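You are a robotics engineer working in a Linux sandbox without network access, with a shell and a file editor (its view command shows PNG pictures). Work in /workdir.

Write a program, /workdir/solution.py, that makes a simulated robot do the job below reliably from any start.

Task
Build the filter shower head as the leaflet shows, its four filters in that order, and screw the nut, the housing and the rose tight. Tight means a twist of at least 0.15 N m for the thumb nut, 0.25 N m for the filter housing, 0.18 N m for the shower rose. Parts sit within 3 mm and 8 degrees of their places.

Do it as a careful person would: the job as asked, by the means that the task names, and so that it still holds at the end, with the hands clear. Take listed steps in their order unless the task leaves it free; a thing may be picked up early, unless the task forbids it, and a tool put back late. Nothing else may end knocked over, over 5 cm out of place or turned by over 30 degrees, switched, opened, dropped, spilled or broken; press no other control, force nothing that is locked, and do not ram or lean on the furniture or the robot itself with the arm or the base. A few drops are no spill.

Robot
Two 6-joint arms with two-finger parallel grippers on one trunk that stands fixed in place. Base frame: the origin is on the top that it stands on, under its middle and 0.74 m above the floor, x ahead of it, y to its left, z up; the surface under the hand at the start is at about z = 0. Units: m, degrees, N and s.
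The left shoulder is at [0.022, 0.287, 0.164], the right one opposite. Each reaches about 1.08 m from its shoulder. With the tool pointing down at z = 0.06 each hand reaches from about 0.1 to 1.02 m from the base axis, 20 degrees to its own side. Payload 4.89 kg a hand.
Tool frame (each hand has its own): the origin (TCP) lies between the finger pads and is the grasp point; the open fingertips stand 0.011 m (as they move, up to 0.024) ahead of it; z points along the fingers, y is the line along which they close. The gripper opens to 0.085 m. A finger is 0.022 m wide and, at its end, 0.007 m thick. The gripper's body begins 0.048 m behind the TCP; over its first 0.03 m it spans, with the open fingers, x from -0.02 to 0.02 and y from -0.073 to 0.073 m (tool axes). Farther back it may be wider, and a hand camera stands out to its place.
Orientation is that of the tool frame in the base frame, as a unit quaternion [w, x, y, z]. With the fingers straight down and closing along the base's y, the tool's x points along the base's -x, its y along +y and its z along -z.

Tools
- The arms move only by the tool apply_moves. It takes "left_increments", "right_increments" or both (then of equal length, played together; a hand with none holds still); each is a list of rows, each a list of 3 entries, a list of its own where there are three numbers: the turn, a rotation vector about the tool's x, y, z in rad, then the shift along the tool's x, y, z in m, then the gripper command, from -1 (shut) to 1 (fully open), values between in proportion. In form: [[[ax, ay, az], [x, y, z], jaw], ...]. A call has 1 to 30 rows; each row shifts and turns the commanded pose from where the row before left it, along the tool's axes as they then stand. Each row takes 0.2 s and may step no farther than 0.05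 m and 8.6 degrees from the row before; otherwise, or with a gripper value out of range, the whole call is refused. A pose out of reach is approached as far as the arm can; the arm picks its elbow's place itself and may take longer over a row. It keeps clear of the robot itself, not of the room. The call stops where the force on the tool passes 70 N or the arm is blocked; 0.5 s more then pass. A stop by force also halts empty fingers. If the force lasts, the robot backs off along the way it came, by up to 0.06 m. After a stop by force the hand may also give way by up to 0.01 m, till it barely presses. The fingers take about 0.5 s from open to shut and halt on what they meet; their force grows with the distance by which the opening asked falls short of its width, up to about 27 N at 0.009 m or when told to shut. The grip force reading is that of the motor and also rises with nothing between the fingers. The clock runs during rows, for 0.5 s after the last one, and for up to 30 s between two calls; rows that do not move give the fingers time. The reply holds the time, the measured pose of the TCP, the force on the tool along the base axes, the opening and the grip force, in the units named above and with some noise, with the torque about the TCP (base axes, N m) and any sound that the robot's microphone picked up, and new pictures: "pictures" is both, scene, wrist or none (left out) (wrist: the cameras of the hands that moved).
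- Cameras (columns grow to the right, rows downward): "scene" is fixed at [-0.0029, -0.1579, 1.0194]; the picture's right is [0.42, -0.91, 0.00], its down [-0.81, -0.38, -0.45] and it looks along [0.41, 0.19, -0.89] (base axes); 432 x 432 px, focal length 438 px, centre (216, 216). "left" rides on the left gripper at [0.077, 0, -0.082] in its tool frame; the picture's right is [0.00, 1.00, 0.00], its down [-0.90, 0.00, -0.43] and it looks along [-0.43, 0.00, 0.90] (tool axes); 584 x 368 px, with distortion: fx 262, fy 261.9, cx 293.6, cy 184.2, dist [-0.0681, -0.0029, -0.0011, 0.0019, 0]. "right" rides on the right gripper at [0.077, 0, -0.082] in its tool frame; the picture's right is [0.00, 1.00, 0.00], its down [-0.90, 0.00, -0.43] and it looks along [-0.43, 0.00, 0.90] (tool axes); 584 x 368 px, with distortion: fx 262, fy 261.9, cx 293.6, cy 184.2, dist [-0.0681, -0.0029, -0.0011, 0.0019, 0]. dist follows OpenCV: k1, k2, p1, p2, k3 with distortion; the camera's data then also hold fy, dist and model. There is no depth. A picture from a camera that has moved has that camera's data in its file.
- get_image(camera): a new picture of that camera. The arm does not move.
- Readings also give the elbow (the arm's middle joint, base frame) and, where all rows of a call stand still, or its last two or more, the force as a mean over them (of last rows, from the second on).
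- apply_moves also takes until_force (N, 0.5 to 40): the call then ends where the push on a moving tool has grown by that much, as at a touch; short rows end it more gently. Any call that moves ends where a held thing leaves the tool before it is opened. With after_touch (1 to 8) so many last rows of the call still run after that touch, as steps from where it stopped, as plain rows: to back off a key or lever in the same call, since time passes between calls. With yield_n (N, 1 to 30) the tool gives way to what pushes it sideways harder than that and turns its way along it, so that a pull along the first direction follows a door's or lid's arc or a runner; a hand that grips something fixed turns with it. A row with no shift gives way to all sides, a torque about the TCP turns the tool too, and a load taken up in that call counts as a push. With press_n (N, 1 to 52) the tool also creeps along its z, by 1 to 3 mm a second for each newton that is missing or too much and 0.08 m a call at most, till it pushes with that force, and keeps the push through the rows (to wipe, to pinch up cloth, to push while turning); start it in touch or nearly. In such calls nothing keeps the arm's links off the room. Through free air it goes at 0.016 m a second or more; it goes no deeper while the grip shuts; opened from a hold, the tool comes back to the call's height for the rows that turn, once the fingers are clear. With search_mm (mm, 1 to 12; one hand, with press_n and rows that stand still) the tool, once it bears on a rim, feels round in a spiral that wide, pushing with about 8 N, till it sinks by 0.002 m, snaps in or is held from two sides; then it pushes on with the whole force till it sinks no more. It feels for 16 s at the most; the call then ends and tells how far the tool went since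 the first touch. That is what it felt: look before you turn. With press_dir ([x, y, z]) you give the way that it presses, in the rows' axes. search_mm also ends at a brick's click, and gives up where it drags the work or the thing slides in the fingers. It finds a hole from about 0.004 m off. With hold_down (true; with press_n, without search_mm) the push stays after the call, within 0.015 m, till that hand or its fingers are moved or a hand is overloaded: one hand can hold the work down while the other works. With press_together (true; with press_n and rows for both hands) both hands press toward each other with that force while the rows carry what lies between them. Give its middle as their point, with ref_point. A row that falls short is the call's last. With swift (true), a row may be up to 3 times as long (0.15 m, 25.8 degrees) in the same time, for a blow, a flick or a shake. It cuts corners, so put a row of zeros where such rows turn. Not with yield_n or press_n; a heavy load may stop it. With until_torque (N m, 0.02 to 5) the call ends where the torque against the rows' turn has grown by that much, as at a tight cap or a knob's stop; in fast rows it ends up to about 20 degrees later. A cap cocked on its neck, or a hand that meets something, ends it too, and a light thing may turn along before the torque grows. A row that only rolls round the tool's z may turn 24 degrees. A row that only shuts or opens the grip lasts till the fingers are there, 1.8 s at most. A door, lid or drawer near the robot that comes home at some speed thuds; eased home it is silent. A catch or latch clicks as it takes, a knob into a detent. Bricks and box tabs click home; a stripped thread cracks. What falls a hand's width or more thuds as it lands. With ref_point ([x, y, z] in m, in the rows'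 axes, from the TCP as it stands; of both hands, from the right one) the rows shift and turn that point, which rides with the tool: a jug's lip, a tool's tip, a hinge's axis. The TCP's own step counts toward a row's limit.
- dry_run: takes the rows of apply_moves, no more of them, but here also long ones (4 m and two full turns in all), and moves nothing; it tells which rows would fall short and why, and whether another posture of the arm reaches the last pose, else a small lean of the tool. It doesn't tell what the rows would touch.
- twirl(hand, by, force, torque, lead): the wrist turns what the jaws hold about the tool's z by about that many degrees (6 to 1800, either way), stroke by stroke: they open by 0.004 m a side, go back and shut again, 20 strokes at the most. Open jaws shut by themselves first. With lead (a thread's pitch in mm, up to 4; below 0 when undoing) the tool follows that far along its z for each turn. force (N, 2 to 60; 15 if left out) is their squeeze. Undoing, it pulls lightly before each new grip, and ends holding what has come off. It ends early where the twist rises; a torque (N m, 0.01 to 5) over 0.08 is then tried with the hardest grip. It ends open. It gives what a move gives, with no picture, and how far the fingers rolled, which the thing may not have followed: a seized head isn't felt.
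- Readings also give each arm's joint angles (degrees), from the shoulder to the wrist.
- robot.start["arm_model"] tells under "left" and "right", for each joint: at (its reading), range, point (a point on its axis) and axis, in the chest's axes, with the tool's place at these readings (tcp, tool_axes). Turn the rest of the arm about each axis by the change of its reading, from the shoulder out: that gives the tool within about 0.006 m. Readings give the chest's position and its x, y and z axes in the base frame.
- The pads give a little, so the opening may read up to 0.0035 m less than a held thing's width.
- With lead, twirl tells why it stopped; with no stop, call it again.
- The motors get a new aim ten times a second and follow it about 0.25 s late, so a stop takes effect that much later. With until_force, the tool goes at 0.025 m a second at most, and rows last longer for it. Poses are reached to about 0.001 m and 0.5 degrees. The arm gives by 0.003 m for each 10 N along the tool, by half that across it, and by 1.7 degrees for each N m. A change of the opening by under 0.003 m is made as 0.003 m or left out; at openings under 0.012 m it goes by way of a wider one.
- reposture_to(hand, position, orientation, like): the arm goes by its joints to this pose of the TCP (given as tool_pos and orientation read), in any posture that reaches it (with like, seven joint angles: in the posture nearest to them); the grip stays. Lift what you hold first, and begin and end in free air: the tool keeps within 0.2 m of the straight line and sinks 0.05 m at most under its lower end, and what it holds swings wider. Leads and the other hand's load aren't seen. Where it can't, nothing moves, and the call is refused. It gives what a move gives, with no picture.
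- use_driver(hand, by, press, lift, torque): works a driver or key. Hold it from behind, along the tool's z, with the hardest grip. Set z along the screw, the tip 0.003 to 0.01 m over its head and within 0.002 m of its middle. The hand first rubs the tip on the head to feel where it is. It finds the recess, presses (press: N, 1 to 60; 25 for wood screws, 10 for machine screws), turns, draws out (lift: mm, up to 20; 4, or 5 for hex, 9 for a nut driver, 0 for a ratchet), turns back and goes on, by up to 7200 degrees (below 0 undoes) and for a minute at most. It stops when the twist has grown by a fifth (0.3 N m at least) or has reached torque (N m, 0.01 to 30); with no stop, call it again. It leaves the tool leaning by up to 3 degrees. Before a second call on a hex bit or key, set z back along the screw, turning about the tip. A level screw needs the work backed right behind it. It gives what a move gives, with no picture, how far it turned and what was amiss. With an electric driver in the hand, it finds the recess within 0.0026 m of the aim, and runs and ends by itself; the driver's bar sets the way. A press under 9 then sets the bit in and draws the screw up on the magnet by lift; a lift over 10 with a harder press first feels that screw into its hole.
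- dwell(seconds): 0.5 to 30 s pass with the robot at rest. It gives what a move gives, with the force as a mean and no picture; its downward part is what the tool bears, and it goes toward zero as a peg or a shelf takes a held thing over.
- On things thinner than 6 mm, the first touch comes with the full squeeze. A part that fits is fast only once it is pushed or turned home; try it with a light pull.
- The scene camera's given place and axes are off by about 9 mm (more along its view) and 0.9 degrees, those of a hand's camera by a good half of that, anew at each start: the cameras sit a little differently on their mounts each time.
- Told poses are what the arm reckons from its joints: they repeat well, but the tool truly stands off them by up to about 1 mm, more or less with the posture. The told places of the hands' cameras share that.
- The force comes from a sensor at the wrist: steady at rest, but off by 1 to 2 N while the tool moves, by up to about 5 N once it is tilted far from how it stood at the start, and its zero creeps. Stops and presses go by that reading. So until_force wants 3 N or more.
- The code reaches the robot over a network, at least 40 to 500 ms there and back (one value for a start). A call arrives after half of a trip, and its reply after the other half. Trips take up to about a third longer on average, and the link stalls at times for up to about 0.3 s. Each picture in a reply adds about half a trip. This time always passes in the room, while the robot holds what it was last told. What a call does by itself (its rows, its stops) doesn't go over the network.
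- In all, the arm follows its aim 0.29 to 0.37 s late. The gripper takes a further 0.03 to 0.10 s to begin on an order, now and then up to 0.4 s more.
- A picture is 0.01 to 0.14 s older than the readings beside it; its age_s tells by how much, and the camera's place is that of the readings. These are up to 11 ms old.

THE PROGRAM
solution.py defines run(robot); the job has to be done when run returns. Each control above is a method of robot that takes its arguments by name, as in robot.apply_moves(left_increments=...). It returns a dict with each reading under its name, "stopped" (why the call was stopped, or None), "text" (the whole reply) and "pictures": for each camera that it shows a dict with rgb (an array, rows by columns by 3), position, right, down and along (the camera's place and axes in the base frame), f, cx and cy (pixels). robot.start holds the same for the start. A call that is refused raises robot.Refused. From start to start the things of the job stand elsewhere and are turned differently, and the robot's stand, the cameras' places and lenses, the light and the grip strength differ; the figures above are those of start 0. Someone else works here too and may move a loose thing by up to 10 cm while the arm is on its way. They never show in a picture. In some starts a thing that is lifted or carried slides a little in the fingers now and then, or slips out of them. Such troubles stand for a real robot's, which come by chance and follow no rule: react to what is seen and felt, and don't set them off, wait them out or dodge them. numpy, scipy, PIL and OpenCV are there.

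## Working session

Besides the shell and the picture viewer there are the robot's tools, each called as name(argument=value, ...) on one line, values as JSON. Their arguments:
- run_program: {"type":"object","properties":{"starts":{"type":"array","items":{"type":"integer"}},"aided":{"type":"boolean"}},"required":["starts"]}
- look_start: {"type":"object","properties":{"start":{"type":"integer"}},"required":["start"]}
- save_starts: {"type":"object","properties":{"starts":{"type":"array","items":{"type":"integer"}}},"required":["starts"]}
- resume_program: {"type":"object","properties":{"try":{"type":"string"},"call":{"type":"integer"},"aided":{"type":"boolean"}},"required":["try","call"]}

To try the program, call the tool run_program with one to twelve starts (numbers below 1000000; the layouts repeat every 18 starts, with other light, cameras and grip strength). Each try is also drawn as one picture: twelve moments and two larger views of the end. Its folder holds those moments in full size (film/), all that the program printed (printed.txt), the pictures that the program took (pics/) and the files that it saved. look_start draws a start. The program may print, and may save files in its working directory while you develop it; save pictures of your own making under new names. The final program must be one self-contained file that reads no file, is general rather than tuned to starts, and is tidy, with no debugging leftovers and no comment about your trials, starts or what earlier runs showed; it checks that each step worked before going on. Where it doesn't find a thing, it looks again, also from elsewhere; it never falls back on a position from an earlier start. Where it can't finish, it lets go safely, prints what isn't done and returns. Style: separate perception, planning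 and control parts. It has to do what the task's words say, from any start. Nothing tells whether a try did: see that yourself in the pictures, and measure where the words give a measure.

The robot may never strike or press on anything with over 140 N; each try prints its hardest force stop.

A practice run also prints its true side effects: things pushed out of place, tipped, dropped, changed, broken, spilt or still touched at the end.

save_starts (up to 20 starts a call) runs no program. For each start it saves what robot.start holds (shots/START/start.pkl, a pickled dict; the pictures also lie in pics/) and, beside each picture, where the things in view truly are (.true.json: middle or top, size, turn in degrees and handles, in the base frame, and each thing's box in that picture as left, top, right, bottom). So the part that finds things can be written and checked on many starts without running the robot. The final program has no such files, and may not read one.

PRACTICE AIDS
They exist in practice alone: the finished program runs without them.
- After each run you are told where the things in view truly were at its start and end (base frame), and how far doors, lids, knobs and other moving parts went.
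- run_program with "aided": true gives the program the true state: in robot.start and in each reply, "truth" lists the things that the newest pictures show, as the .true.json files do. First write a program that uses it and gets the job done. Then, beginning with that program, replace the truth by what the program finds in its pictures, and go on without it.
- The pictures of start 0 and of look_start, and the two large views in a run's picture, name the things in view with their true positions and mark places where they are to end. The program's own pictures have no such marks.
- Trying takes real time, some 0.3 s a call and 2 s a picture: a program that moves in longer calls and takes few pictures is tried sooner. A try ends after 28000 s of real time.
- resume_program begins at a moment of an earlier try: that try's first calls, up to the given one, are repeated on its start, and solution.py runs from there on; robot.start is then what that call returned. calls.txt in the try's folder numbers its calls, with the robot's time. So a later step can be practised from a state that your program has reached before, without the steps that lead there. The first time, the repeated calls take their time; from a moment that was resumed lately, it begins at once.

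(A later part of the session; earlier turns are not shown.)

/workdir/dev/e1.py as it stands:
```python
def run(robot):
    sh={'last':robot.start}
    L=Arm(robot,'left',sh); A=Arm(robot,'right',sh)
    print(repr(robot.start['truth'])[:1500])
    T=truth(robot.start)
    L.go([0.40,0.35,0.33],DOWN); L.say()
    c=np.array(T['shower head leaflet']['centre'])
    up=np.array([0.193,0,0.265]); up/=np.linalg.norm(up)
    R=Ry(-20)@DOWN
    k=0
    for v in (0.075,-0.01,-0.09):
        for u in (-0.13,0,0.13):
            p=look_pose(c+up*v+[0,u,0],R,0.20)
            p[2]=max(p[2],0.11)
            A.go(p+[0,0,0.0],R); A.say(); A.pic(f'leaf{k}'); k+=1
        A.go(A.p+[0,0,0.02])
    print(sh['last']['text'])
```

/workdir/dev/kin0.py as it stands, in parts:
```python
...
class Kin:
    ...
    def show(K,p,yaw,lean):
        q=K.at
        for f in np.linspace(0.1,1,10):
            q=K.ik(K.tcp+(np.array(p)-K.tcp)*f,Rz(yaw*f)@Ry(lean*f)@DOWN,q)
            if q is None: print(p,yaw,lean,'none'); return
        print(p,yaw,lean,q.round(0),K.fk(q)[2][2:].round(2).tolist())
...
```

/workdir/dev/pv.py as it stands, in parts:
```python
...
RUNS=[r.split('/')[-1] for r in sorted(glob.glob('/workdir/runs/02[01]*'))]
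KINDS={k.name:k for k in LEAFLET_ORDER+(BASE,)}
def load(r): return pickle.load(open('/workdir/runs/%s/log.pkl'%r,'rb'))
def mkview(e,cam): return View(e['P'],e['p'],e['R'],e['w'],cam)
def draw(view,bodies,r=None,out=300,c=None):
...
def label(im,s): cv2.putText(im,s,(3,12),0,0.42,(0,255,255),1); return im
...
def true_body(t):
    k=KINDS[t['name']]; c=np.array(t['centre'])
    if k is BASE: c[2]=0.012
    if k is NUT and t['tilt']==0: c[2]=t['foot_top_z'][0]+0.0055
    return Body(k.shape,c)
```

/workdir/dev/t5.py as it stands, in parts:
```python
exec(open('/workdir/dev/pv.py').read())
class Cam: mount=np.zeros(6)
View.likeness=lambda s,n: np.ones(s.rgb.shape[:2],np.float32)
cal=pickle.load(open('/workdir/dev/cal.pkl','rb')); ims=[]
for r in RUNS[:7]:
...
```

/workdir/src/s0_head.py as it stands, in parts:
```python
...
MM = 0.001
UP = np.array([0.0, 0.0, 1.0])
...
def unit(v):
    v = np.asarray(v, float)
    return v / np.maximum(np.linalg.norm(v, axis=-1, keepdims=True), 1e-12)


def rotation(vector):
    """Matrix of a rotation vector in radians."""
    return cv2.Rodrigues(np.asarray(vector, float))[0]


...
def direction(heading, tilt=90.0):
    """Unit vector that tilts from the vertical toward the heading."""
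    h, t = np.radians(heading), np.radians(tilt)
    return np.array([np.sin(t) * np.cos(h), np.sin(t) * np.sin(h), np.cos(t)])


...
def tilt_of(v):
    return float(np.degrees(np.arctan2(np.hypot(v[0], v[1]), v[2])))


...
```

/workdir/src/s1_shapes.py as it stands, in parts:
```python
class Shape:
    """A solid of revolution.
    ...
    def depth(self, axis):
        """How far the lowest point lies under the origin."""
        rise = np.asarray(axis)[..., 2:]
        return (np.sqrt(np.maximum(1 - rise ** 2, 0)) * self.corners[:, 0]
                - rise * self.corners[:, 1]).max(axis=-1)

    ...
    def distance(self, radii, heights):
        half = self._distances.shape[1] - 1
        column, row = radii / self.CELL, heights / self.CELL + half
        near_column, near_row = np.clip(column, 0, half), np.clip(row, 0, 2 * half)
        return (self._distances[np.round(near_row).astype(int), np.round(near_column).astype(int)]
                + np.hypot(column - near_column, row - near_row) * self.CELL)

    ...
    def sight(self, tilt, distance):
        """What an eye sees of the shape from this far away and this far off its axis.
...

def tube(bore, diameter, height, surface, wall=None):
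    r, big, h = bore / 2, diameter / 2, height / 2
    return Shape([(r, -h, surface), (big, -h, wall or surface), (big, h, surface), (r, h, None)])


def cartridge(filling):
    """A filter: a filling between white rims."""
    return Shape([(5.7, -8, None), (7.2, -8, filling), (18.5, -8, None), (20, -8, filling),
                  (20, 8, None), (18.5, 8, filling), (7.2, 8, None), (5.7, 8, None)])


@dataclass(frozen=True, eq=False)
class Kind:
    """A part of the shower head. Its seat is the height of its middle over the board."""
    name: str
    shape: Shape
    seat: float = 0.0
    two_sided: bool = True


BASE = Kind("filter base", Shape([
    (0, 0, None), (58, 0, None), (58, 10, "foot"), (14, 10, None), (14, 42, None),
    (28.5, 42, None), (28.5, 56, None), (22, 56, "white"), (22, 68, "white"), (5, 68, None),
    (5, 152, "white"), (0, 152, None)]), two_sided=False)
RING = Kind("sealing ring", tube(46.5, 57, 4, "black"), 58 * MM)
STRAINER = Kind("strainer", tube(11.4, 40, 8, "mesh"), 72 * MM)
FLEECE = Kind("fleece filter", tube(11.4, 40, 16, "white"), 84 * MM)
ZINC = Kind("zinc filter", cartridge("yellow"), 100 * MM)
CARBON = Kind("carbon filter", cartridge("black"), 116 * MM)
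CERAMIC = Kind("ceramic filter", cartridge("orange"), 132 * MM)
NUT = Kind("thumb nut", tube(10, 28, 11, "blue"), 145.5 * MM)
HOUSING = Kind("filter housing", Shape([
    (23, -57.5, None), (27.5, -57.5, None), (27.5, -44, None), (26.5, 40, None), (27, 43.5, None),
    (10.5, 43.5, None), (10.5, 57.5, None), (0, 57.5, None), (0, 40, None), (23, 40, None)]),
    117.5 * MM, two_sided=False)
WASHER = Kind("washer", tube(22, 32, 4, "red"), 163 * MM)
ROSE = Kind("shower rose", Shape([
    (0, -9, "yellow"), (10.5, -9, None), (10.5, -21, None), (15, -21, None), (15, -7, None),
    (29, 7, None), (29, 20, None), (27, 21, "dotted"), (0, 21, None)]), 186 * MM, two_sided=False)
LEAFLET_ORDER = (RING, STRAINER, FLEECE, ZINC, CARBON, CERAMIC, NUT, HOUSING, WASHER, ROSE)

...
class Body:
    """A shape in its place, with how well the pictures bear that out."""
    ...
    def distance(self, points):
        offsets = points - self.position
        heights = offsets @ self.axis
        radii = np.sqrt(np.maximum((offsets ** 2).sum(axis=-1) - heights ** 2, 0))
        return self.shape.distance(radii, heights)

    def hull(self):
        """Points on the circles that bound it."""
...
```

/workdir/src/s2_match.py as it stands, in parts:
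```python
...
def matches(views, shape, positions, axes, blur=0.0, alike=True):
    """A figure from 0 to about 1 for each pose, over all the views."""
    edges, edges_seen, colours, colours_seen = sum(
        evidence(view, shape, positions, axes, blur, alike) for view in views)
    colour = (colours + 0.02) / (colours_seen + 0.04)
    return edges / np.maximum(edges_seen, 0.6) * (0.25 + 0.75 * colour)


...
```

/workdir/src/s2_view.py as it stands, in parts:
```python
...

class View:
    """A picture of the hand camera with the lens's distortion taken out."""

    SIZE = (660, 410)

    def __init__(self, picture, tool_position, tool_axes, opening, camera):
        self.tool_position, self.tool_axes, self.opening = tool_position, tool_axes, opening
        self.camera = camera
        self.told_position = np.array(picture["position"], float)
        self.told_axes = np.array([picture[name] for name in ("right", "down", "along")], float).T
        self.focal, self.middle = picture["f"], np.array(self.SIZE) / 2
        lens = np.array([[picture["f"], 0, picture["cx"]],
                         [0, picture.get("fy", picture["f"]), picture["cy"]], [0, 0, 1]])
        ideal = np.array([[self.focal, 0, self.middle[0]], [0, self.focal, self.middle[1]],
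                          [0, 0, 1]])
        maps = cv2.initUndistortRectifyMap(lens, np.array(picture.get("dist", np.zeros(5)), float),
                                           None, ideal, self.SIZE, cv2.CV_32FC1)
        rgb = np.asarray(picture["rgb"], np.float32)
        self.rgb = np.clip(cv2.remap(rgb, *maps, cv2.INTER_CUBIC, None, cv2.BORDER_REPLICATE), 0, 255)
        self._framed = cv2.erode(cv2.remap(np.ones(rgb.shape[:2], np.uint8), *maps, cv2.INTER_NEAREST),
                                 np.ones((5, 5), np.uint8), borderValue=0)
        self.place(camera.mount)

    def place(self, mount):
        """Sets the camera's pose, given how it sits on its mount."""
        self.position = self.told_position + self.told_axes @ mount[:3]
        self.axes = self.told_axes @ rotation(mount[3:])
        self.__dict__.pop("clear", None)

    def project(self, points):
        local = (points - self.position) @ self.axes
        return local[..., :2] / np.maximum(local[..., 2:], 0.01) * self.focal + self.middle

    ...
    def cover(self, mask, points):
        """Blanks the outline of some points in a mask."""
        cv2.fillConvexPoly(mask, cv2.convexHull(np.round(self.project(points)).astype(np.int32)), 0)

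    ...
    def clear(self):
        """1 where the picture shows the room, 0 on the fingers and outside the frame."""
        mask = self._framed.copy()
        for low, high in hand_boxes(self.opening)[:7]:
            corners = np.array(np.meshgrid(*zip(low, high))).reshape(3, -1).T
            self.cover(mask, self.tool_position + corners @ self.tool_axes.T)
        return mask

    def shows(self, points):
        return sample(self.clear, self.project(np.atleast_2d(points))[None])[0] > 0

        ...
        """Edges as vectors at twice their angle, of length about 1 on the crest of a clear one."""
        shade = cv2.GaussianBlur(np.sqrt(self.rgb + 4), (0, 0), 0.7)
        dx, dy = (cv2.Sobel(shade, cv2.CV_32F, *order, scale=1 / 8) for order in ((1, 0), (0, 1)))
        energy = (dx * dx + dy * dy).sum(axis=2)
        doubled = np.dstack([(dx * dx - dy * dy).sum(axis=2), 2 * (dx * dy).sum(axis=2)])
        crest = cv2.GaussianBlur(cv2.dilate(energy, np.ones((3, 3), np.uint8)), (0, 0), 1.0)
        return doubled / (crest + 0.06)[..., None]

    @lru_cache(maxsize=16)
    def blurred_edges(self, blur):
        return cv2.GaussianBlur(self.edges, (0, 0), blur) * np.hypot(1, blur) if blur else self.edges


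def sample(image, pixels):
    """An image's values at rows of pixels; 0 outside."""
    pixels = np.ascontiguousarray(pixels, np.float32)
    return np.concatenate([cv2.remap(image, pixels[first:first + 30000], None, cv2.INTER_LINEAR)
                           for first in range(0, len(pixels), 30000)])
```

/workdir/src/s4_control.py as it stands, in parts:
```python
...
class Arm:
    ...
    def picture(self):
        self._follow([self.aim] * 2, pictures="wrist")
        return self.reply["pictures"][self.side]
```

View /workdir/v/a.png

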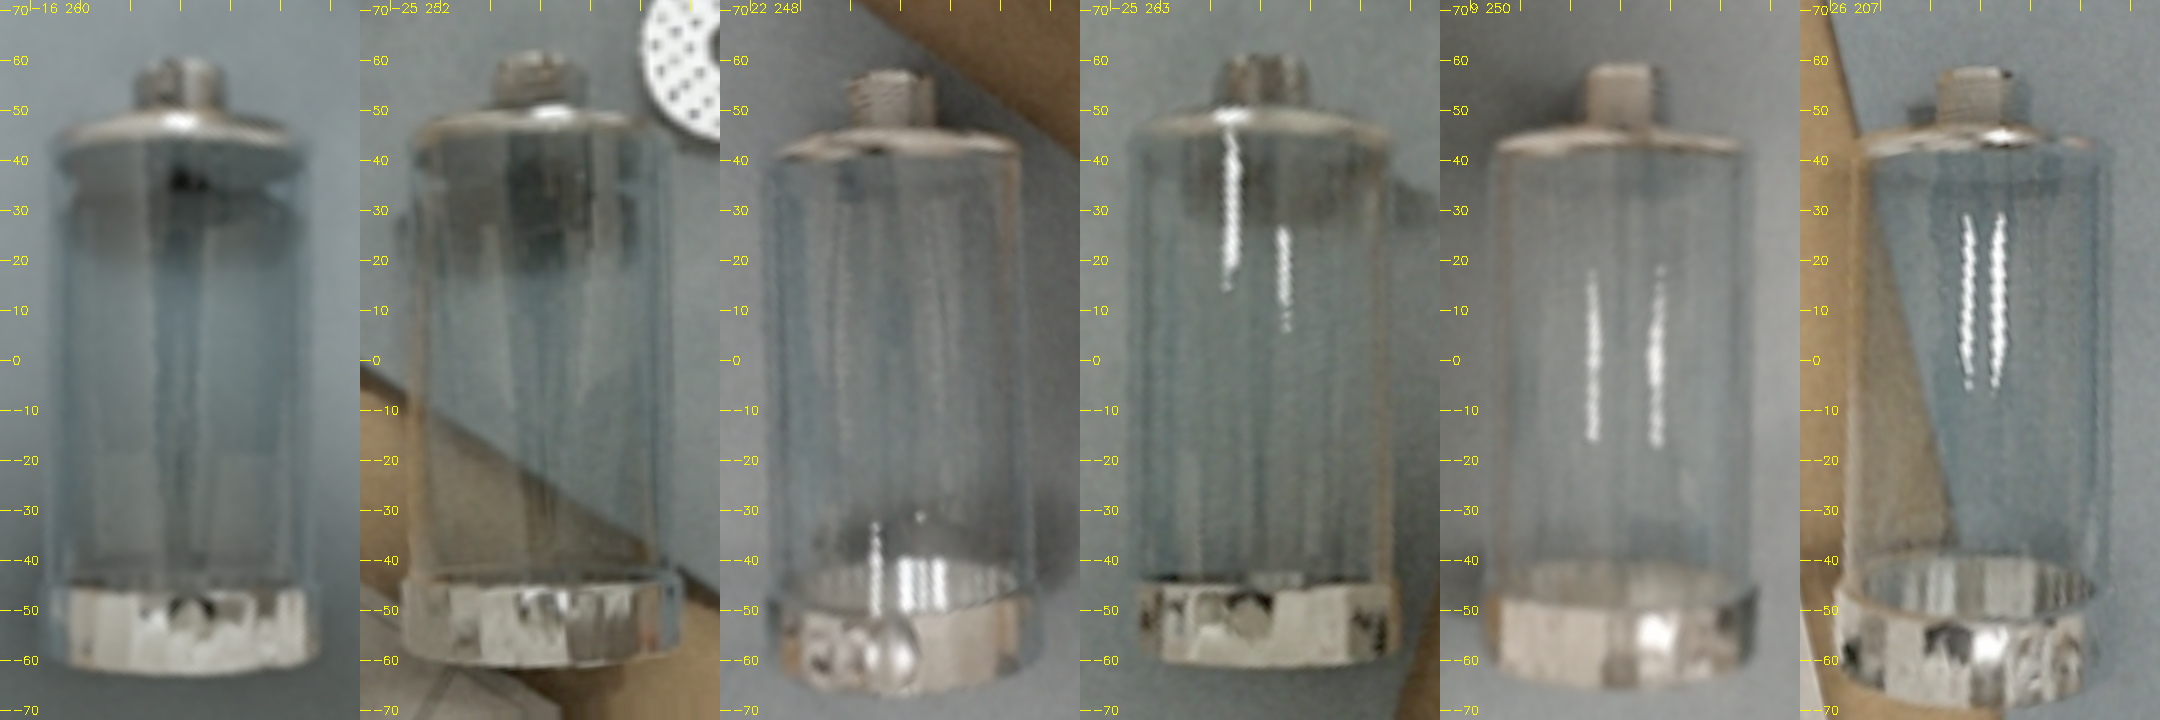

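```bash
cd /workdir; python3 - <<'E'
s=open('src/s1_shapes.py').read()
a=s.index('def cartridge'); b=s.index('@dataclass(frozen=True, eq=False)\nclass Kind')
s=s[:a]+'''def cartridge(filling):
    """A filter: a filling between white rims."""
    return Shape([(5.4, -8, None), (7.6, -8, filling), (18.2, -8, None), (20.2, -8, filling),
                  (20.2, 8, None), (18.2, 8, filling), (7.6, 8, None), (5.4, 8, None)])


'''+s[b:]
a=s.index('BASE = Kind'); b=s.index('LEAFLET_ORDER')
s=s[:a]+'''BASE = Kind("filter base", Shape([
    (0, 0, None), (58, 0, None), (58, 14, "slate"), (12, 14, None), (12, 40, None), (29, 40, None),
    (29, 56, None), (22, 56, None), (22, 68, "white"), (5, 68, None), (4.5, 152, "white"),
    (0, 152, None)]), two_sided=False)
RING = Kind("sealing ring", tube(45.5, 57, 4, "black"), 58 * MM)
STRAINER = Kind("strainer", tube(11.4, 40, 8, "dotted", None), 72 * MM)
FLEECE = Kind("fleece filter", tube(11, 40, 16, "white", "white"), 84 * MM)
ZINC = Kind("zinc filter", cartridge("yellow"), 100 * MM)
CARBON = Kind("carbon filter", cartridge("black"), 116 * MM)
CERAMIC = Kind("ceramic filter", cartridge("orange"), 132 * MM)
NUT = Kind("thumb nut", tube(10, 27.5, 11, "blue", "blue"), 145.5 * MM)
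HOUSING = Kind("filter housing", Shape([
    (24.5, -57.5, None), (27.3, -57.5, "chrome"), (27.3, -43, None), (26.5, 40, "chrome"),
    (26.5, 43.5, None), (9, 43.5, "chrome"), (9, 57.5, None), (0, 57.5, None), (0, 40, None),
    (24.5, 40, None)]), 117.5 * MM, two_sided=False)
WASHER = Kind("washer", tube(20, 32, 4, "red", "red"), 163 * MM)
ROSE = Kind("shower rose", Shape([
    (0, -9, "yellow"), (10, -9, None), (10, -21, "chrome"), (15, -21, None), (15, -7, None),
    (29, 7, None), (29, 18, None), (27, 21, "dotted"), (0, 21, None)]), 186 * MM, two_sided=False)
'''+s[b:]
s=s.replace('''def tube(bore, diameter, height, surface, wall=None):
    r, big, h = bore / 2, diameter / 2, height / 2
    return Shape([(r, -h, surface), (big, -h, wall or surface), (big, h, surface), (r, h, None)])''','''def tube(bore, diameter, height, faces, wall):
    inner, outer, half = bore / 2, diameter / 2, height / 2
    return Shape([(inner, -half, faces), (outer, -half, wall), (outer, half, faces),
                  (inner, half, None)])''').replace('tube(45.5, 57, 4, "black")','tube(45.5, 57, 4, "black", "black")')
open('src/s1_shapes.py','w').write(s)
E
cat > dev/t6.py <<'E'
exec(open('/workdir/dev/pv.py').read())
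class Cam: mount=np.zeros(6)
View.likeness=lambda s,n: np.ones(s.rgb.shape[:2],np.float32)
cal=pickle.load(open('/workdir/dev/cal.pkl','rb')); S={}
def feat(v,ref):
    lg=np.log(cv2.GaussianBlur(v.rgb,(0,0),0.8)+4)-ref
    g=np.log(v.rgb.mean(2)+4); bh=cv2.GaussianBlur(cv2.morphologyEx(cv2.GaussianBlur(g,(0,0),0.6),cv2.MORPH_BLACKHAT,np.ones((7,7),np.uint8)),(0,0),2)
    return np.dstack([lg.mean(2),lg[...,0]-lg[...,1],lg[...,2]-lg[...,1],bh])
for r in RUNS:
    l=load(r); cam=Cam(); cam.mount=cal[r][0]
    bc=np.array(l[1]['truth']['shower parts board']['centre']); G=np.random.uniform(-1,1,(1,400,3))*[0.12,0.33,0]+bc
    W=np.random.uniform(-1,1,(1,400,3))*[0.03,0.3,0]+bc+[-0.17,0,-0.012]
    v=mkview(l[1],cam); ref=np.log(np.median(sample(v.rgb,v.project(G))[0],0)+4); print(r,np.exp(ref),np.median(sample(v.rgb,v.project(W))[0],0))
    for e in l:
        if not e['tag'].startswith(('survey','cal','close','pre','hand')): continue
        v=mkview(e,cam); F=feat(v,ref); grp='far' if e['tag'].startswith(('survey','cal')) else 'near'
        for nm,X in(('board',G),('wood',W)):
            S.setdefault((nm,grp),[]).append(sample(F,v.project(X))[0][v.shows(X[0])])
        for n,t in e['truth'].items():
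            if n not in KINDS or (t['tilt']%180 and n!='filter housing') or t['tilt']==180 and n=='shower rose': continue
            b=true_body(t)
            if v.shows(b.hull()).mean()<0.8: continue
            if n=='filter housing':
                if not e['tag'].startswith(('close:filter h','survey')): continue
                b=max((fit([v],replace(b,axis=direction(h)),3*MM,0,8,(2,1,0)) for h in range(0,360,20)),key=lambda f:f.match)
            else: b=fit([v],b,1.5*MM,blurs=(1,0,0))
            ey=v.position-b.position; d=np.linalg.norm(ey); f=unit(ey-b.axis*(ey@b.axis)+1e-9); Fr=np.array([f,np.cross(b.axis,f),b.axis])
            for sname,p in b.shape.sight(round(np.degrees(np.arccos(ey@b.axis/d))/5)*5,round(d,1))[2].items():
                X=p@Fr+b.position; S.setdefault((n[:10]+'/'+sname,grp),[]).append(sample(F,v.project(X)[None])[0][v.shows(X)])
for k in sorted(S):
    a=np.concatenate(S[k]); print('%-18s %-4s'%k,*['[%5.2f %5.2f %5.2f]'%tuple(np.percentile(a[:,i],[5,50,95])) for i in range(4)])
E
time python3 dev/t6.py
```

```text
020_start111 [111.41 123.14 125.53] [161.93 138.04  98.73]
021_start109 [107.06 111.19 110.18] [155.27 125.63  86.31]
021_start110 [ 97.71 105.4  102.31] [0. 0. 0.]
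021_start112 [102.58 105.58 104.54] [141.16 108.03  73.03]
021_start116 [103.47 110.   104.36] [148.93 122.15  80.08]
021_start117 [126.03 127.76 123.92] [0. 0. 0.]
021_start121 [102.12 107.61 106.6 ] [0. 0. 0.]
021_start125 [128.87 137.89 136.46] [175.24 148.88 108.34]
board              far  [-0.62 -0.02  0.21] [-0.02 -0.00  0.10] [-0.10 -0.00  0.01] [ 0.00  0.01  0.15]
board              near [-0.78 -0.05  0.20] [-0.03 -0.00  0.11] [-0.12 -0.01  0.01] [ 0.00  0.01  0.13]
carbon fil/black   far  [-1.69 -0.69 -0.34] [ 0.04  0.10  0.13] [-0.11 -0.05 -0.02] [ 0.13  0.42  0.98]
carbon fil/black   near [-1.79 -0.72 -0.42] [ 0.05  0.10  0.15] [-0.14 -0.05 -0.02] [ 0.04  0.12  0.84]
ceramic fi/orange  far  [-1.07 -0.24 -0.02] [ 0.36  0.62  0.75] [-0.71 -0.55 -0.19] [ 0.06  0.16  0.48]
ceramic fi/orange  near [-1.24 -0.28 -0.07] [ 0.42  0.66  0.79] [-0.75 -0.61 -0.25] [ 0.02  0.07  0.38]
filter bas/slate   far  [-1.24 -0.38  0.04] [-0.00  0.03  0.07] [-0.16 -0.07 -0.04] [ 0.00  0.02  0.15]
filter bas/slate   near [-1.28 -0.46 -0.05] [-0.01  0.03  0.08] [-0.16 -0.08 -0.05] [ 0.00  0.01  0.12]
filter bas/white   far  [ 0.05  0.46  0.62] [ 0.07  0.08  0.11] [-0.12 -0.05 -0.03] [ 0.00  0.01  0.04]
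filter bas/white   near [ 0.06  0.47  0.65] [ 0.07  0.08  0.12] [-0.12 -0.05 -0.03] [ 0.00  0.01  0.06]
filter hou/chrome  far  [-0.48  0.05  0.41] [-0.00  0.10  0.15] [-0.17 -0.08 -0.01] [ 0.01  0.06  0.22]
filter hou/chrome  near [-0.59  0.00  0.37] [ 0.04  0.10  0.16] [-0.19 -0.10 -0.03] [ 0.01  0.06  0.29]
fleece fil/white   far  [-0.46  0.47  0.61] [ 0.07  0.08  0.10] [-0.11 -0.06 -0.04] [ 0.00  0.02  0.19]
fleece fil/white   near [-0.53  0.44  0.63] [ 0.07  0.09  0.12] [-0.13 -0.06 -0.04] [ 0.00  0.01  0.21]
sealing ri/black   far  [-1.03 -0.73 -0.35] [ 0.04  0.08  0.12] [-0.10 -0.05 -0.02] [ 0.13  0.40  0.58]
sealing ri/black   near [-1.32 -0.76 -0.26] [ 0.03  0.09  0.13] [-0.10 -0.05 -0.01] [ 0.04  0.29  0.55]
shower ros/dotted  far  [-0.05  0.38  0.59] [ 0.07  0.08  0.12] [-0.13 -0.05 -0.04] [ 0.02  0.04  0.10]
shower ros/dotted  near [-0.31  0.26  0.59] [ 0.07  0.09  0.12] [-0.15 -0.07 -0.04] [ 0.01  0.05  0.16]
strainer/dotted    far  [-0.24  0.06  0.49] [ 0.07  0.10  0.12] [-0.11 -0.06 -0.01] [ 0.03  0.08  0.16]
strainer/dotted    near [-0.25  0.07  0.70] [ 0.06  0.10  0.12] [-0.11 -0.06  0.00] [ 0.05  0.11  0.20]
thumb nut/blue     far  [-1.37 -0.16  0.18] [-0.44 -0.27  0.01] [ 0.06  0.34  0.44] [ 0.02  0.07  0.53]
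thumb nut/blue     near [-1.29 -0.17  0.18] [-0.46 -0.30  0.09] [-0.08  0.36  0.44] [ 0.01  0.05  0.63]
washer/red         far  [-1.03 -0.32 -0.02] [ 0.13  0.80  0.99] [-0.17 -0.11 -0.06] [ 0.02  0.12  0.33]
washer/red         near [-1.01 -0.33  0.16] [ 0.10  0.83  1.09] [-0.19 -0.11 -0.05] [ 0.01  0.08  0.27]
wood               far  [-0.31  0.10  0.25] [ 0.20  0.25  0.31] [-0.43 -0.34 -0.23] [ 0.00  0.01  0.03]
wood               near [-0.11  0.11  0.26] [ 0.20  0.25  0.29] [-0.41 -0.34 -0.22] [ 0.00  0.01  0.03]
zinc filte/yellow  far  [-1.04 -0.11  0.11] [ 0.18  0.26  0.33] [-0.88 -0.72 -0.34] [ 0.05  0.12  0.41]
zinc filte/yellow  near [-1.20 -0.18  0.10] [ 0.15  0.27  0.35] [-0.93 -0.75 -0.25] [ 0.03  0.08  0.37]
real	0m27.069s
user	0m28.457s
sys	0m0.472s
```

```bash
cd /workdir; python3 - <<'E'
s=open('src/s2_view.py').read()
s=s.replace('''class View:
    """A picture''','''# Ranges of lightness, redness, blueness and speckle, as logarithms against the board's colour.
ANY = (-9, 9)
SURFACES = {
    "board": ((-1.2, 0.3), (-0.04, 0.03), (-0.02, 0.04), ANY),
    "slate": ((-1.3, -0.1), (0.0, 0.06), (-0.15, -0.06), ANY),
    "black": ((-9, -0.55), (0.05, 0.14), (-0.12, -0.02), ANY),
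    "white": ((0.15, 9), (0.06, 0.12), (-0.12, -0.03), (0, 0.025)),
    "dotted": ((-0.25, 9), (0.07, 0.13), (-0.13, -0.01), (0.04, 9)),
    "chrome": ((-0.05, 9), (0.07, 0.16), (-0.18, -0.02), ANY),
    "paper": ((-0.3, 9), (0.05, 0.14), (-0.2, -0.03), ANY),
    "yellow": (ANY, (0.16, 0.36), (-1.2, -0.55), ANY),
    "orange": (ANY, (0.45, 0.9), (-0.9, -0.35), ANY),
    "red": (ANY, (0.45, 1.3), (-0.2, -0.03), ANY),
    "blue": (ANY, (-0.6, -0.12), (0.18, 0.6), ANY),
}
TOLERANCES = np.array([0.15, 0.025, 0.03, 0.015], np.float32)


@dataclass
class Camera:
    """What has been learnt of the hand camera: its shift and turn, and the board's colour in it."""
    mount: np.ndarray = field(default_factory=lambda: np.zeros(6))
    board_colour: np.ndarray = None


class View:
    """A picture''')
s=s.replace('''    @lru_cache(maxsize=16)
    def blurred_edges(self, blur):
        return cv2.GaussianBlur(self.edges, (0, 0), blur) * np.hypot(1, blur) if blur else self.edges
''','''    def blurred_edges(self, blur):
        if blur not in self._maps:
            self._maps[blur] = (cv2.GaussianBlur(self.edges, (0, 0), blur) * (1 + blur / 2)
                                if blur else self.edges)
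        return self._maps[blur]

    def bluest_colour(self):
        """The colour of the large blue-grey thing in the picture."""
        colours = np.log(cv2.blur(self.rgb, (5, 5))[self.clear > 0] + 4)
        blueness = colours[:, 2] - colours[:, 0]
        return np.median(colours[blueness > np.percentile(blueness, 78)], axis=0)

    @cached_property
    def _looks(self):
        def logs(blur):
            return np.log(cv2.GaussianBlur(self.rgb, (0, 0), blur) + 4) - self.camera.board_colour

        light, (red, green, blue) = logs(0.6).mean(axis=2), cv2.split(logs(1.0))
        pits = cv2.morphologyEx(light, cv2.MORPH_BLACKHAT, np.ones((5, 5), np.uint8))
        return light, red - green, blue - green, cv2.GaussianBlur(np.minimum(pits, 0.2), (0, 0), 2)

    def likeness(self, surface):
        """How much each pixel looks like this surface, from 0 to 1."""
        if surface not in self._maps:
            misfit = sum(((look - np.clip(look, *limits)) / tolerance) ** 2 for look, limits, tolerance
                         in zip(self._looks, SURFACES[surface], TOLERANCES))
            self._maps[surface] = np.exp(-misfit / 2)
        return self._maps[surface]
''').replace("        self.place(camera.mount)\n","        self._maps = {}\n        self.place(camera.mount)\n")
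open('src/s2_view.py','w').write(s)
s=open('src/s1_shapes.py').read()
s=s.replace("two_sided: bool = True","two_sided: bool = True\n    tilts: tuple = (0, 30, 60, 90)")
s=s.replace("(0, 152, None)]), two_sided=False)","(0, 152, None)]), two_sided=False, tilts=(0,))")
s=s.replace("117.5 * MM, two_sided=False)","117.5 * MM, two_sided=False, tilts=(0, 90, 180))")
s=s.replace("(0, 21, None)]), 186 * MM, two_sided=False)","(0, 21, None)]),\n    186 * MM, two_sided=False, tilts=(0, 30, 63, 90, 150, 180))")
s=s.replace("LEAFLET_ORDER = (RING","""PEG = Kind("ring's peg", Shape([(0, -6, None), (25.5, -6, None), (25.5, 3, None), (22.2, 3, None),
                                (22.2, 6, "white"), (0, 6, None)]), tilts=(0,))
STUDS = [Kind("stud", Shape([(0, -6, None), (10, -6, None), (10, 6, "white"), (0, 6, None)]),
              tilts=(0,)) for _ in range(2)]
LEAFLET_ORDER = (RING""")
open('src/s1_shapes.py','w').write(s)
E
cat > src/s2_scene.py <<'E'


BOARD_TOP = 12 * MM
TABLE_AREA = ((0.12, -0.64), (0.74, 0.46))


def table_grid(step, height):
    (x0, y0), (x1, y1) = TABLE_AREA
    x, y = np.meshgrid(np.arange(x0, x1, step), np.arange(y0, y1, step))
    return np.dstack([x, y, np.full_like(x, height)])


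def largest_patch(views, surface, grid, allowed=True):
    """The points of a level grid that lie in the largest patch of this surface."""
    seen = np.array([sample(view.clear, view.project(grid)) for view in views])
    alike = np.array([sample(view.likeness(surface), view.project(grid)) for view in views])
    mask = (((alike * seen).sum(axis=0) > 0.5 * seen.sum(axis=0)) & allowed).astype(np.uint8)
    mask = cv2.morphologyEx(mask, cv2.MORPH_OPEN, np.ones((5, 5), np.uint8))
    count, labels, stats, _ = cv2.connectedComponentsWithStats(mask)
    return grid[labels == 1 + np.argmax(stats[1:, cv2.CC_STAT_AREA])] if count > 1 else grid[:0, 0]


@dataclass(frozen=True, eq=False)
class Bench:
    """The parts board on the table, and the leaflet that leans back behind it."""
    middle: np.ndarray
    axes: np.ndarray
    half_size: np.ndarray
    leaflet_foot: float
    leaflet_span: tuple

    LEAFLET_TOP = 0.27
    LEAFLET_SLOPE = 0.3

    @classmethod
    def seen_in(cls, views):
        grid = table_grid(2 * MM, BOARD_TOP)
        board = largest_patch(views, "board", grid)
        if len(board) * (2 * MM) ** 2 < 0.05:
            return None
        middle, size, angle = cv2.minAreaRect((board[:, :2] / MM).astype(np.float32))
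        grid = table_grid(2 * MM, 0.0)
        far_edge = board[:, 0].max()
        paper = largest_patch(views, "paper", grid, np.abs(grid[..., 0] - far_edge - 0.08) < 0.07)
        foot, span = far_edge + 0.03, (-1.0, 1.0)
        if len(paper) * (2 * MM) ** 2 > 0.003:
            foot, span = paper[:, 0].min(), (paper[:, 1].min(), paper[:, 1].max())
        return cls(np.array(middle) * MM, rotation(UP * np.radians(angle))[:2, :2],
                   np.array(size) * MM / 2 + MM, foot, span)

    def off_board(self, points):
        """Level distance outside the board's outline; negative within it."""
        return (np.abs((points[..., :2] - self.middle) @ self.axes) - self.half_size).max(axis=-1)

    def level(self, points):
        return np.where(self.off_board(points) < 0, BOARD_TOP, 0.0)

    def leaflet_distance(self, points):
        x, y, z = np.moveaxis(points, -1, 0)
        return np.max([(self.leaflet_foot + self.LEAFLET_SLOPE * z - x) * 0.95, z - self.LEAFLET_TOP,
                       self.leaflet_span[0] - y, y - self.leaflet_span[1]], axis=0)

    def ground_distance(self, points):
        return np.minimum(points[..., 2],
                          np.maximum(points[..., 2] - BOARD_TOP, self.off_board(points)))


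def resting_axes(kind):
    counts = [int(2 * np.pi * kind.shape.size * np.sin(np.radians(tilt)) / (10 * MM)) + 1
              for tilt in kind.tilts]
    return np.array([direction(360 * i / count, tilt)
                     for tilt, count in zip(kind.tilts, counts) for i in range(count)])


def settle_fit(views, kind, body, bench):
    """Fits a body that lies about. One that seems flat on the board or table is taken as such."""
    if len(kind.tilts) > 1:
        free = fit(views, body, 4 * MM, 5 * MM, 12)
        free = fit(views, free, 1 * MM, 2 * MM, 4, blurs=(0.7, 0, 0, 0))
        if abs(free.axis[2]) < 0.97:
            return free
        body = replace(free, axis=UP if kind.two_sided else UP * np.sign(free.axis[2]))
    rest = body.position * [1, 1, 0] + UP * (bench.level(body.position) + body.shape.depth(body.axis))
    flat = fit(views, replace(body, position=rest))
    return flat if len(kind.tilts) == 1 or flat.match > 0.93 * free.match else free


def search(views, kind, bench, known):
    """The best place for a part anywhere on the table, apart from the known bodies."""
    shape, axes = kind.shape, resting_axes(kind)
    grid = table_grid(4 * MM, BOARD_TOP + min(shape.radius, -shape.bottom)).reshape(-1, 3)
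    grid = grid[bench.leaflet_distance(grid * [1, 1, 0]) > 5 * MM]
    for body in known:
        grid = grid[body.distance(grid) > 0]
    guesses = []
    for view in views:
        hints = sum(view.likeness(surface) for surface in {side[2] for side in shape.sides} - {None})
        mask = view.clear.copy()
        for body in known:
            if body.shape not in (RING.shape, PEG.shape, HOUSING.shape, STUDS[0].shape):
                view.cover(mask, body.hull())
        hints = ((cv2.blur(hints, (5, 5)) > 0.45) * mask).astype(np.uint8)
        pixels = view.project(grid)[None]
        gaps = sample(cv2.distanceTransform(1 - hints, cv2.DIST_L2, 3), pixels)[0]
        gaps *= (grid - view.position) @ view.axes[:, 2] / view.focal
        seeds = grid[(gaps < 0.8 * min(shape.size, 65 * MM)) & view.shows(grid)]
        if not len(seeds):
            continue
        positions = ((seeds * [1, 1, 0] + UP * bench.level(seeds)[:, None])[None]
                     + UP * shape.depth(axes)[:, None, None]).reshape(-1, 3)
        turned = np.repeat(axes, len(seeds), axis=0)
        scores = matches([view], shape, positions, turned, 1.4, alike=False)
        guesses += [Body(shape, positions[i], turned[i], scores[i]) for i in np.argsort(-scores)[:150]]
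    tried = []
    for guess in sorted(guesses, key=lambda body: -body.match):
        if len(tried) < 6 and all(np.linalg.norm(guess.position - other.position) > 8 * MM
                                  or abs(guess.axis @ other.axis) < 0.7 or
                                  (guess.axis @ other.axis < 0 and not kind.two_sided) for other in tried):
            tried.append(guess)
    return sorted((settle_fit(views, kind, guess, bench) for guess in tried), key=lambda body: -body.match)


def calibrate(views, bodies):
    """Finds how the camera sits on its mount, from upright bodies that several views show."""
    camera = views[0].camera
    for reach in (6 * MM, 2 * MM, 1 * MM):
        sightings = []
        for view in views:
            for index, body in enumerate(bodies):
                tall = body.shape.top > 0.1
                if view.shows(body.hull()).mean() > 0.95:
                    seen = fit([view], body, reach, tilt=reach / (3 * MM) * tall)
                    if seen.match > 0.3:
                        sightings += [(view, index, height, view.project(seen.position + seen.axis * height))
                                      for height in [body.shape.top] + [20 * MM] * tall]
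        if len(sightings) < 12:
            return None

        def misses(values):
            for view in views:
                view.place(values[:6])
            shifts = np.c_[values[6:].reshape(-1, 2), np.zeros(len(bodies))]
            return np.concatenate([view.project(bodies[i].position + shifts[i] + UP * height) - pixel
                                   for view, i, height, pixel in sightings] + [values * 20])

        found = least_squares(misses, np.r_[camera.mount, np.zeros(2 * len(bodies))],
                              loss="cauchy", f_scale=reach / MM * 0.4, x_scale=MM)
        error = np.median(np.abs(misses(found.x)))
        camera.mount = found.x[:6]
        bodies = [replace(body, position=body.position + [*shift, 0])
                  for body, shift in zip(bodies, found.x[6:].reshape(-1, 2))]
    return error
E
cat > dev/t7.py <<'E'
exec(open('/workdir/dev/pv.py').read())
cal=pickle.load(open('/workdir/dev/cal.pkl','rb'))
tag=sys.argv[1]; ims=[]
for r in RUNS[int(sys.argv[2]):int(sys.argv[3])]:
    l=load(r); cam=Camera(cal[r][0]); cam.board_colour=mkview(l[1],cam).bluest_colour()
    E=[e for e in l if e['tag']==tag]; V=[mkview(e,cam) for e in E]; T={}
    if not E: continue
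    for e in E: T.update(e['truth'])
    t0=time.time(); bench=Bench.seen_in(V); print(r,np.exp(cam.board_colour),bench.middle*1000,bench.half_size*2000,'leaf %.3f'%bench.leaflet_foot,np.array(bench.leaflet_span),T['shower head leaflet']['centre'],'%.1fs'%(time.time()-t0))
    known=[]; o=[]
    for k in (BASE,NUT,WASHER,CERAMIC,ZINC,CARBON,RING,PEG,ROSE,FLEECE,STRAINER,*STUDS,HOUSING):
        t0=time.time(); C=search(V,k,bench,known); t=T.get(k.name)
        if not C: o.append('%s none'%k.name[:8]); continue
        b=C[0]; ref=true_body(t).position if t else b.position
        wrong=[c.match for c in C if np.linalg.norm(c.position-ref)>0.012]
        err=np.linalg.norm(b.position-ref)*1000; tl=tilt_of(b.axis); tt=t['tilt'] if t else 0
        if k.two_sided: tl=min(tl,180-tl); tt=min(tt,180-tt)
        bad=err>6 or abs(tl-tt)>10 or (not t and k.name in KINDS)
        o.append('%s %.2f/%.2f%s %.1fs'%(k.name.replace('filter','').strip()[:6],b.match,max(wrong+[0]),' BAD(e%.0f t%.0f/%d)'%(err,tl,tt) if bad else '',time.time()-t0))
        if bad or b.match<0.25:
            v=max(V,key=lambda v:v.shows(b.hull()).mean()-np.linalg.norm(v.position-b.position)); ims.append(label(draw(v,[b],out=250),r[-3:]+o[-1]))
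        if b.match>0.15: known.append(b)
    print('  ',' | '.join(o))
if ims: grid(ims[:21],7)
E
python3 dev/t7.py survey 0 4
```

```text
020_start111 [110.8  123.04 125.73] [374. -59.] [676. 254.] leaf 0.536 [-0.27  0.16] [0.632, -0.054, 0.133] 0.1sTraceback (most recent call last):
  File "/workdir/dev/t7.py", line 12, in <module>
    t0=time.time(); C=search(V,k,bench,known); t=T.get(k.name)
                      ~~~~~~^^^^^^^^^^^^^^^^^
  File "/workdir/src/s2_scene.py", line 104, in search
    gaps = sample(cv2.distanceTransform(1 - hints, cv2.DIST_L2, 3), pixels)[0]
           ~~~~~~^^^^^^^^^^^^^^^^^^^^^^^^^^^^^^^^^^^^^^^^^^^^^^^^^^^^^^^^^^
  File "/workdir/src/s2_view.py", line 131, in sample
    return np.concatenate([cv2.remap(image, pixels[first:first + 30000], None, cv2.INTER_LINEAR)
                           ~~~~~~~~~^^^^^^^^^^^^^^^^^^^^^^^^^^^^^^^^^^^^^^^^^^^^^^^^^^^^^^^^^^^^
cv2.error: OpenCV(4.12.0) /io/opencv/modules/imgproc/src/imgwarp.cpp:1713: error: (-215:Assertion failed) dst.cols < SHRT_MAX && dst.rows < SHRT_MAX && src.cols < SHRT_MAX && src.rows < SHRT_MAX in function 'remap'
```

```bash
cd /workdir; python3 - <<'E'
s=open('src/s2_view.py').read()
a=s.index('def sample(')
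s=s[:a]+'''def sample(image, pixels):
    """An image's values at an array of pixels; 0 outside."""
    count = pixels.size // 2
    rows = np.zeros((count // 1024 + 1, 1024, 2), np.float32)
    rows.reshape(-1, 2)[:count] = pixels.reshape(-1, 2)
    values = cv2.remap(image, rows, None, cv2.INTER_LINEAR).reshape(-1, *image.shape[2:])
    return values[:count].reshape(pixels.shape[:-1] + image.shape[2:])
'''
s=s.replace("return sample(self.clear, self.project(np.atleast_2d(points))[None])[0] > 0","return sample(self.clear, self.project(points)) > 0")
open('src/s2_view.py','w').write(s)
s=open('src/s2_scene.py').read()
s=s.replace("""        pixels = view.project(grid)[None]
        gaps = sample(cv2.distanceTransform(1 - hints, cv2.DIST_L2, 3), pixels)[0]
""","""        gaps = sample(cv2.distanceTransform(1 - hints, cv2.DIST_L2, 3), view.project(grid))
""")
open('src/s2_scene.py','w').write(s)
E
export OMP_NUM_THREADS=1 OPENBLAS_NUM_THREADS=1; (python3 dev/t7.py survey 4 8 > /tmp/o2 &  python3 dev/t7.py survey 0 4; wait; cat /tmp/o2)
```

```text
020_start111 [110.8  123.04 125.73] [374. -59.] [676. 254.] leaf 0.536 [-0.27  0.16] [0.632, -0.054, 0.133] 0.2s
   base 0.49/0.00 0.5s | thumb  0.70/0.00 0.3s | washer 0.77/0.00 0.4s | cerami 0.49/0.00 0.7s | zinc 0.42/0.13 0.7s | carbon 0.42/0.13 1.3s | sealin 0.56/0.20 1.4s | ring's 0.49/0.25 0.2s | shower 0.20/0.20 BAD(e516 t167/63) 6.2s | fleece 0.71/0.09 1.1s | strain 0.58/0.00 0.8s | stud 0.53/0.12 0.1s | stud 0.12/0.12 0.1s | housin 0.32/0.21 7.0s
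021_start109 [107.19 112.03 111.32] [376. -62.] [674. 254.] leaf 0.548 [-0.2   0.25] [0.64, 0.029, 0.133] 0.1s
   base 0.49/0.00 0.3s | thumb  0.70/0.00 0.3s | washer 0.77/0.00 0.3s | cerami 0.54/0.00 BAD(e2 t11/0) 0.3s | zinc 0.43/0.00 0.5s | carbon 0.40/0.20 0.9s | sealin 0.55/0.20 1.1s | ring's 0.47/0.24 0.2s | shower 0.49/0.33 5.2s | fleece 0.56/0.00 1.1s | strain 0.57/0.41 0.6s | stud 0.53/0.09 0.1s | stud 0.15/0.09 0.1s | housin 0.50/0.50 BAD(e359 t87/90) 5.7s
021_start110 [ 96.27 104.51 102.11] [324. -10.] [674. 254.] leaf 0.494 [-0.21  0.24] [0.593, 0.009, 0.133] 0.1s
   base 0.43/0.00 0.3s | thumb  0.61/0.00 0.4s | washer 0.67/0.00 0.4s | cerami 0.45/0.00 0.3s | zinc 0.50/0.00 0.6s | carbon 0.42/0.00 0.9s | sealin 0.53/0.00 1.0s | ring's 0.44/0.27 0.1s | shower 0.49/0.31 4.8s | fleece 0.60/0.13 0.6s | strain 0.59/0.00 0.7s | stud 0.50/0.09 0.1s | stud 0.09/0.08 0.1s | housin 0.44/0.44 BAD(e255 t88/90) 4.6s
021_start112 [102.75 106.42 105.85] [378. -58.] [254. 670.] leaf 0.552 [-0.21  0.21] [0.643, -0.004, 0.133] 0.1s
   base 0.39/0.00 0.3s | thumb  0.50/0.00 0.4s | washer 0.75/0.00 BAD(e6 t3/0) 0.3s | cerami 0.54/0.00 0.3s | zinc 0.47/0.00 0.6s | carbon 0.40/0.00 0.9s | sealin 0.56/0.20 BAD(e7 t1/0) 1.1s | ring's 0.42/0.00 0.1s | shower 0.56/0.41 BAD(e7 t2/0) 4.6s | fleece 0.66/0.00 0.8s | strain 0.61/0.43 0.6s | stud 0.33/0.12 0.1s | stud 0.12/0.10 0.1s | housin 0.30/0.13 5.1s
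021_start116 [103.7  111.23 105.63] [375. -60.] [674. 256.] leaf 0.544 [-0.34  0.12] [0.641, -0.109, 0.133] 0.2s
   base 0.45/0.00 0.5s | thumb  0.66/0.00 0.4s | washer 0.74/0.00 0.4s | cerami 0.41/0.18 0.6s | zinc 0.47/0.00 1.0s | carbon 0.40/0.26 1.5s | sealin 0.57/0.13 1.5s | ring's 0.47/0.24 0.2s | shower 0.55/0.36 6.7s | fleece 0.72/0.19 1.0s | strain 0.58/0.14 0.8s | stud 0.53/0.08 0.1s | stud 0.08/0.07 0.2s | housin 0.36/0.21 6.3s
021_start117 [125.17 127.65 124.2 ] [325. -61.] [672. 256.] leaf 0.500 [-0.35  0.12] [0.597, -0.124, 0.133] 0.1s
   base 0.45/0.00 0.3s | thumb  0.36/0.00 0.3s | washer 0.75/0.00 0.3s | cerami 0.45/0.00 0.5s | zinc 0.42/0.00 0.5s | carbon 0.41/0.08 1.1s | sealin 0.60/0.00 1.4s | ring's 0.55/0.00 0.2s | shower 0.50/0.00 4.1s | fleece 0.70/0.16 0.6s | strain 0.50/0.06 0.6s | stud 0.37/0.09 0.1s | stud 0.09/0.07 0.1s | housin 0.23/0.23 BAD(e328 t84/90) 4.5s
021_start121 [101.67 108.17 107.72] [324.58 -59.  ] [254.88 672.89] leaf 0.500 [-0.33  0.17] [0.595, -0.053, 0.133] 0.1s
   base 0.43/0.00 0.3s | thumb  0.54/0.00 0.4s | washer 0.69/0.22 0.3s | cerami 0.50/0.00 0.5s | zinc 0.49/0.00 0.7s | carbon 0.42/0.10 1.1s | sealin 0.58/0.00 1.2s | ring's 0.48/0.00 0.1s | shower 0.58/0.00 4.8s | fleece 0.62/0.13 0.6s | strain 0.62/0.35 0.7s | stud 0.48/0.12 0.1s | stud 0.12/0.08 0.1s | housin 0.32/0.08 4.7s
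021_start125 [126.71 136.17 135.46] [373. -62.] [256. 674.] leaf 0.528 [-0.25  0.17] [0.645, -0.038, 0.133] 0.1s
   base 0.45/0.00 0.3s | thumb  0.54/0.00 0.4s | washer 0.76/0.00 0.3s | cerami 0.52/0.00 0.3s | zinc 0.45/0.00 0.5s | carbon 0.42/0.22 0.7s | sealin 0.50/0.21 0.9s | ring's 0.51/0.27 0.1s | shower 0.37/0.24 4.2s | fleece 0.64/0.46 1.0s | strain 0.29/0.19 0.4s | stud 0.67/0.14 0.1s | stud 0.14/0.11 0.1s | housin 0.18/0.18 BAD(e403 t85/90) 5.1s
```

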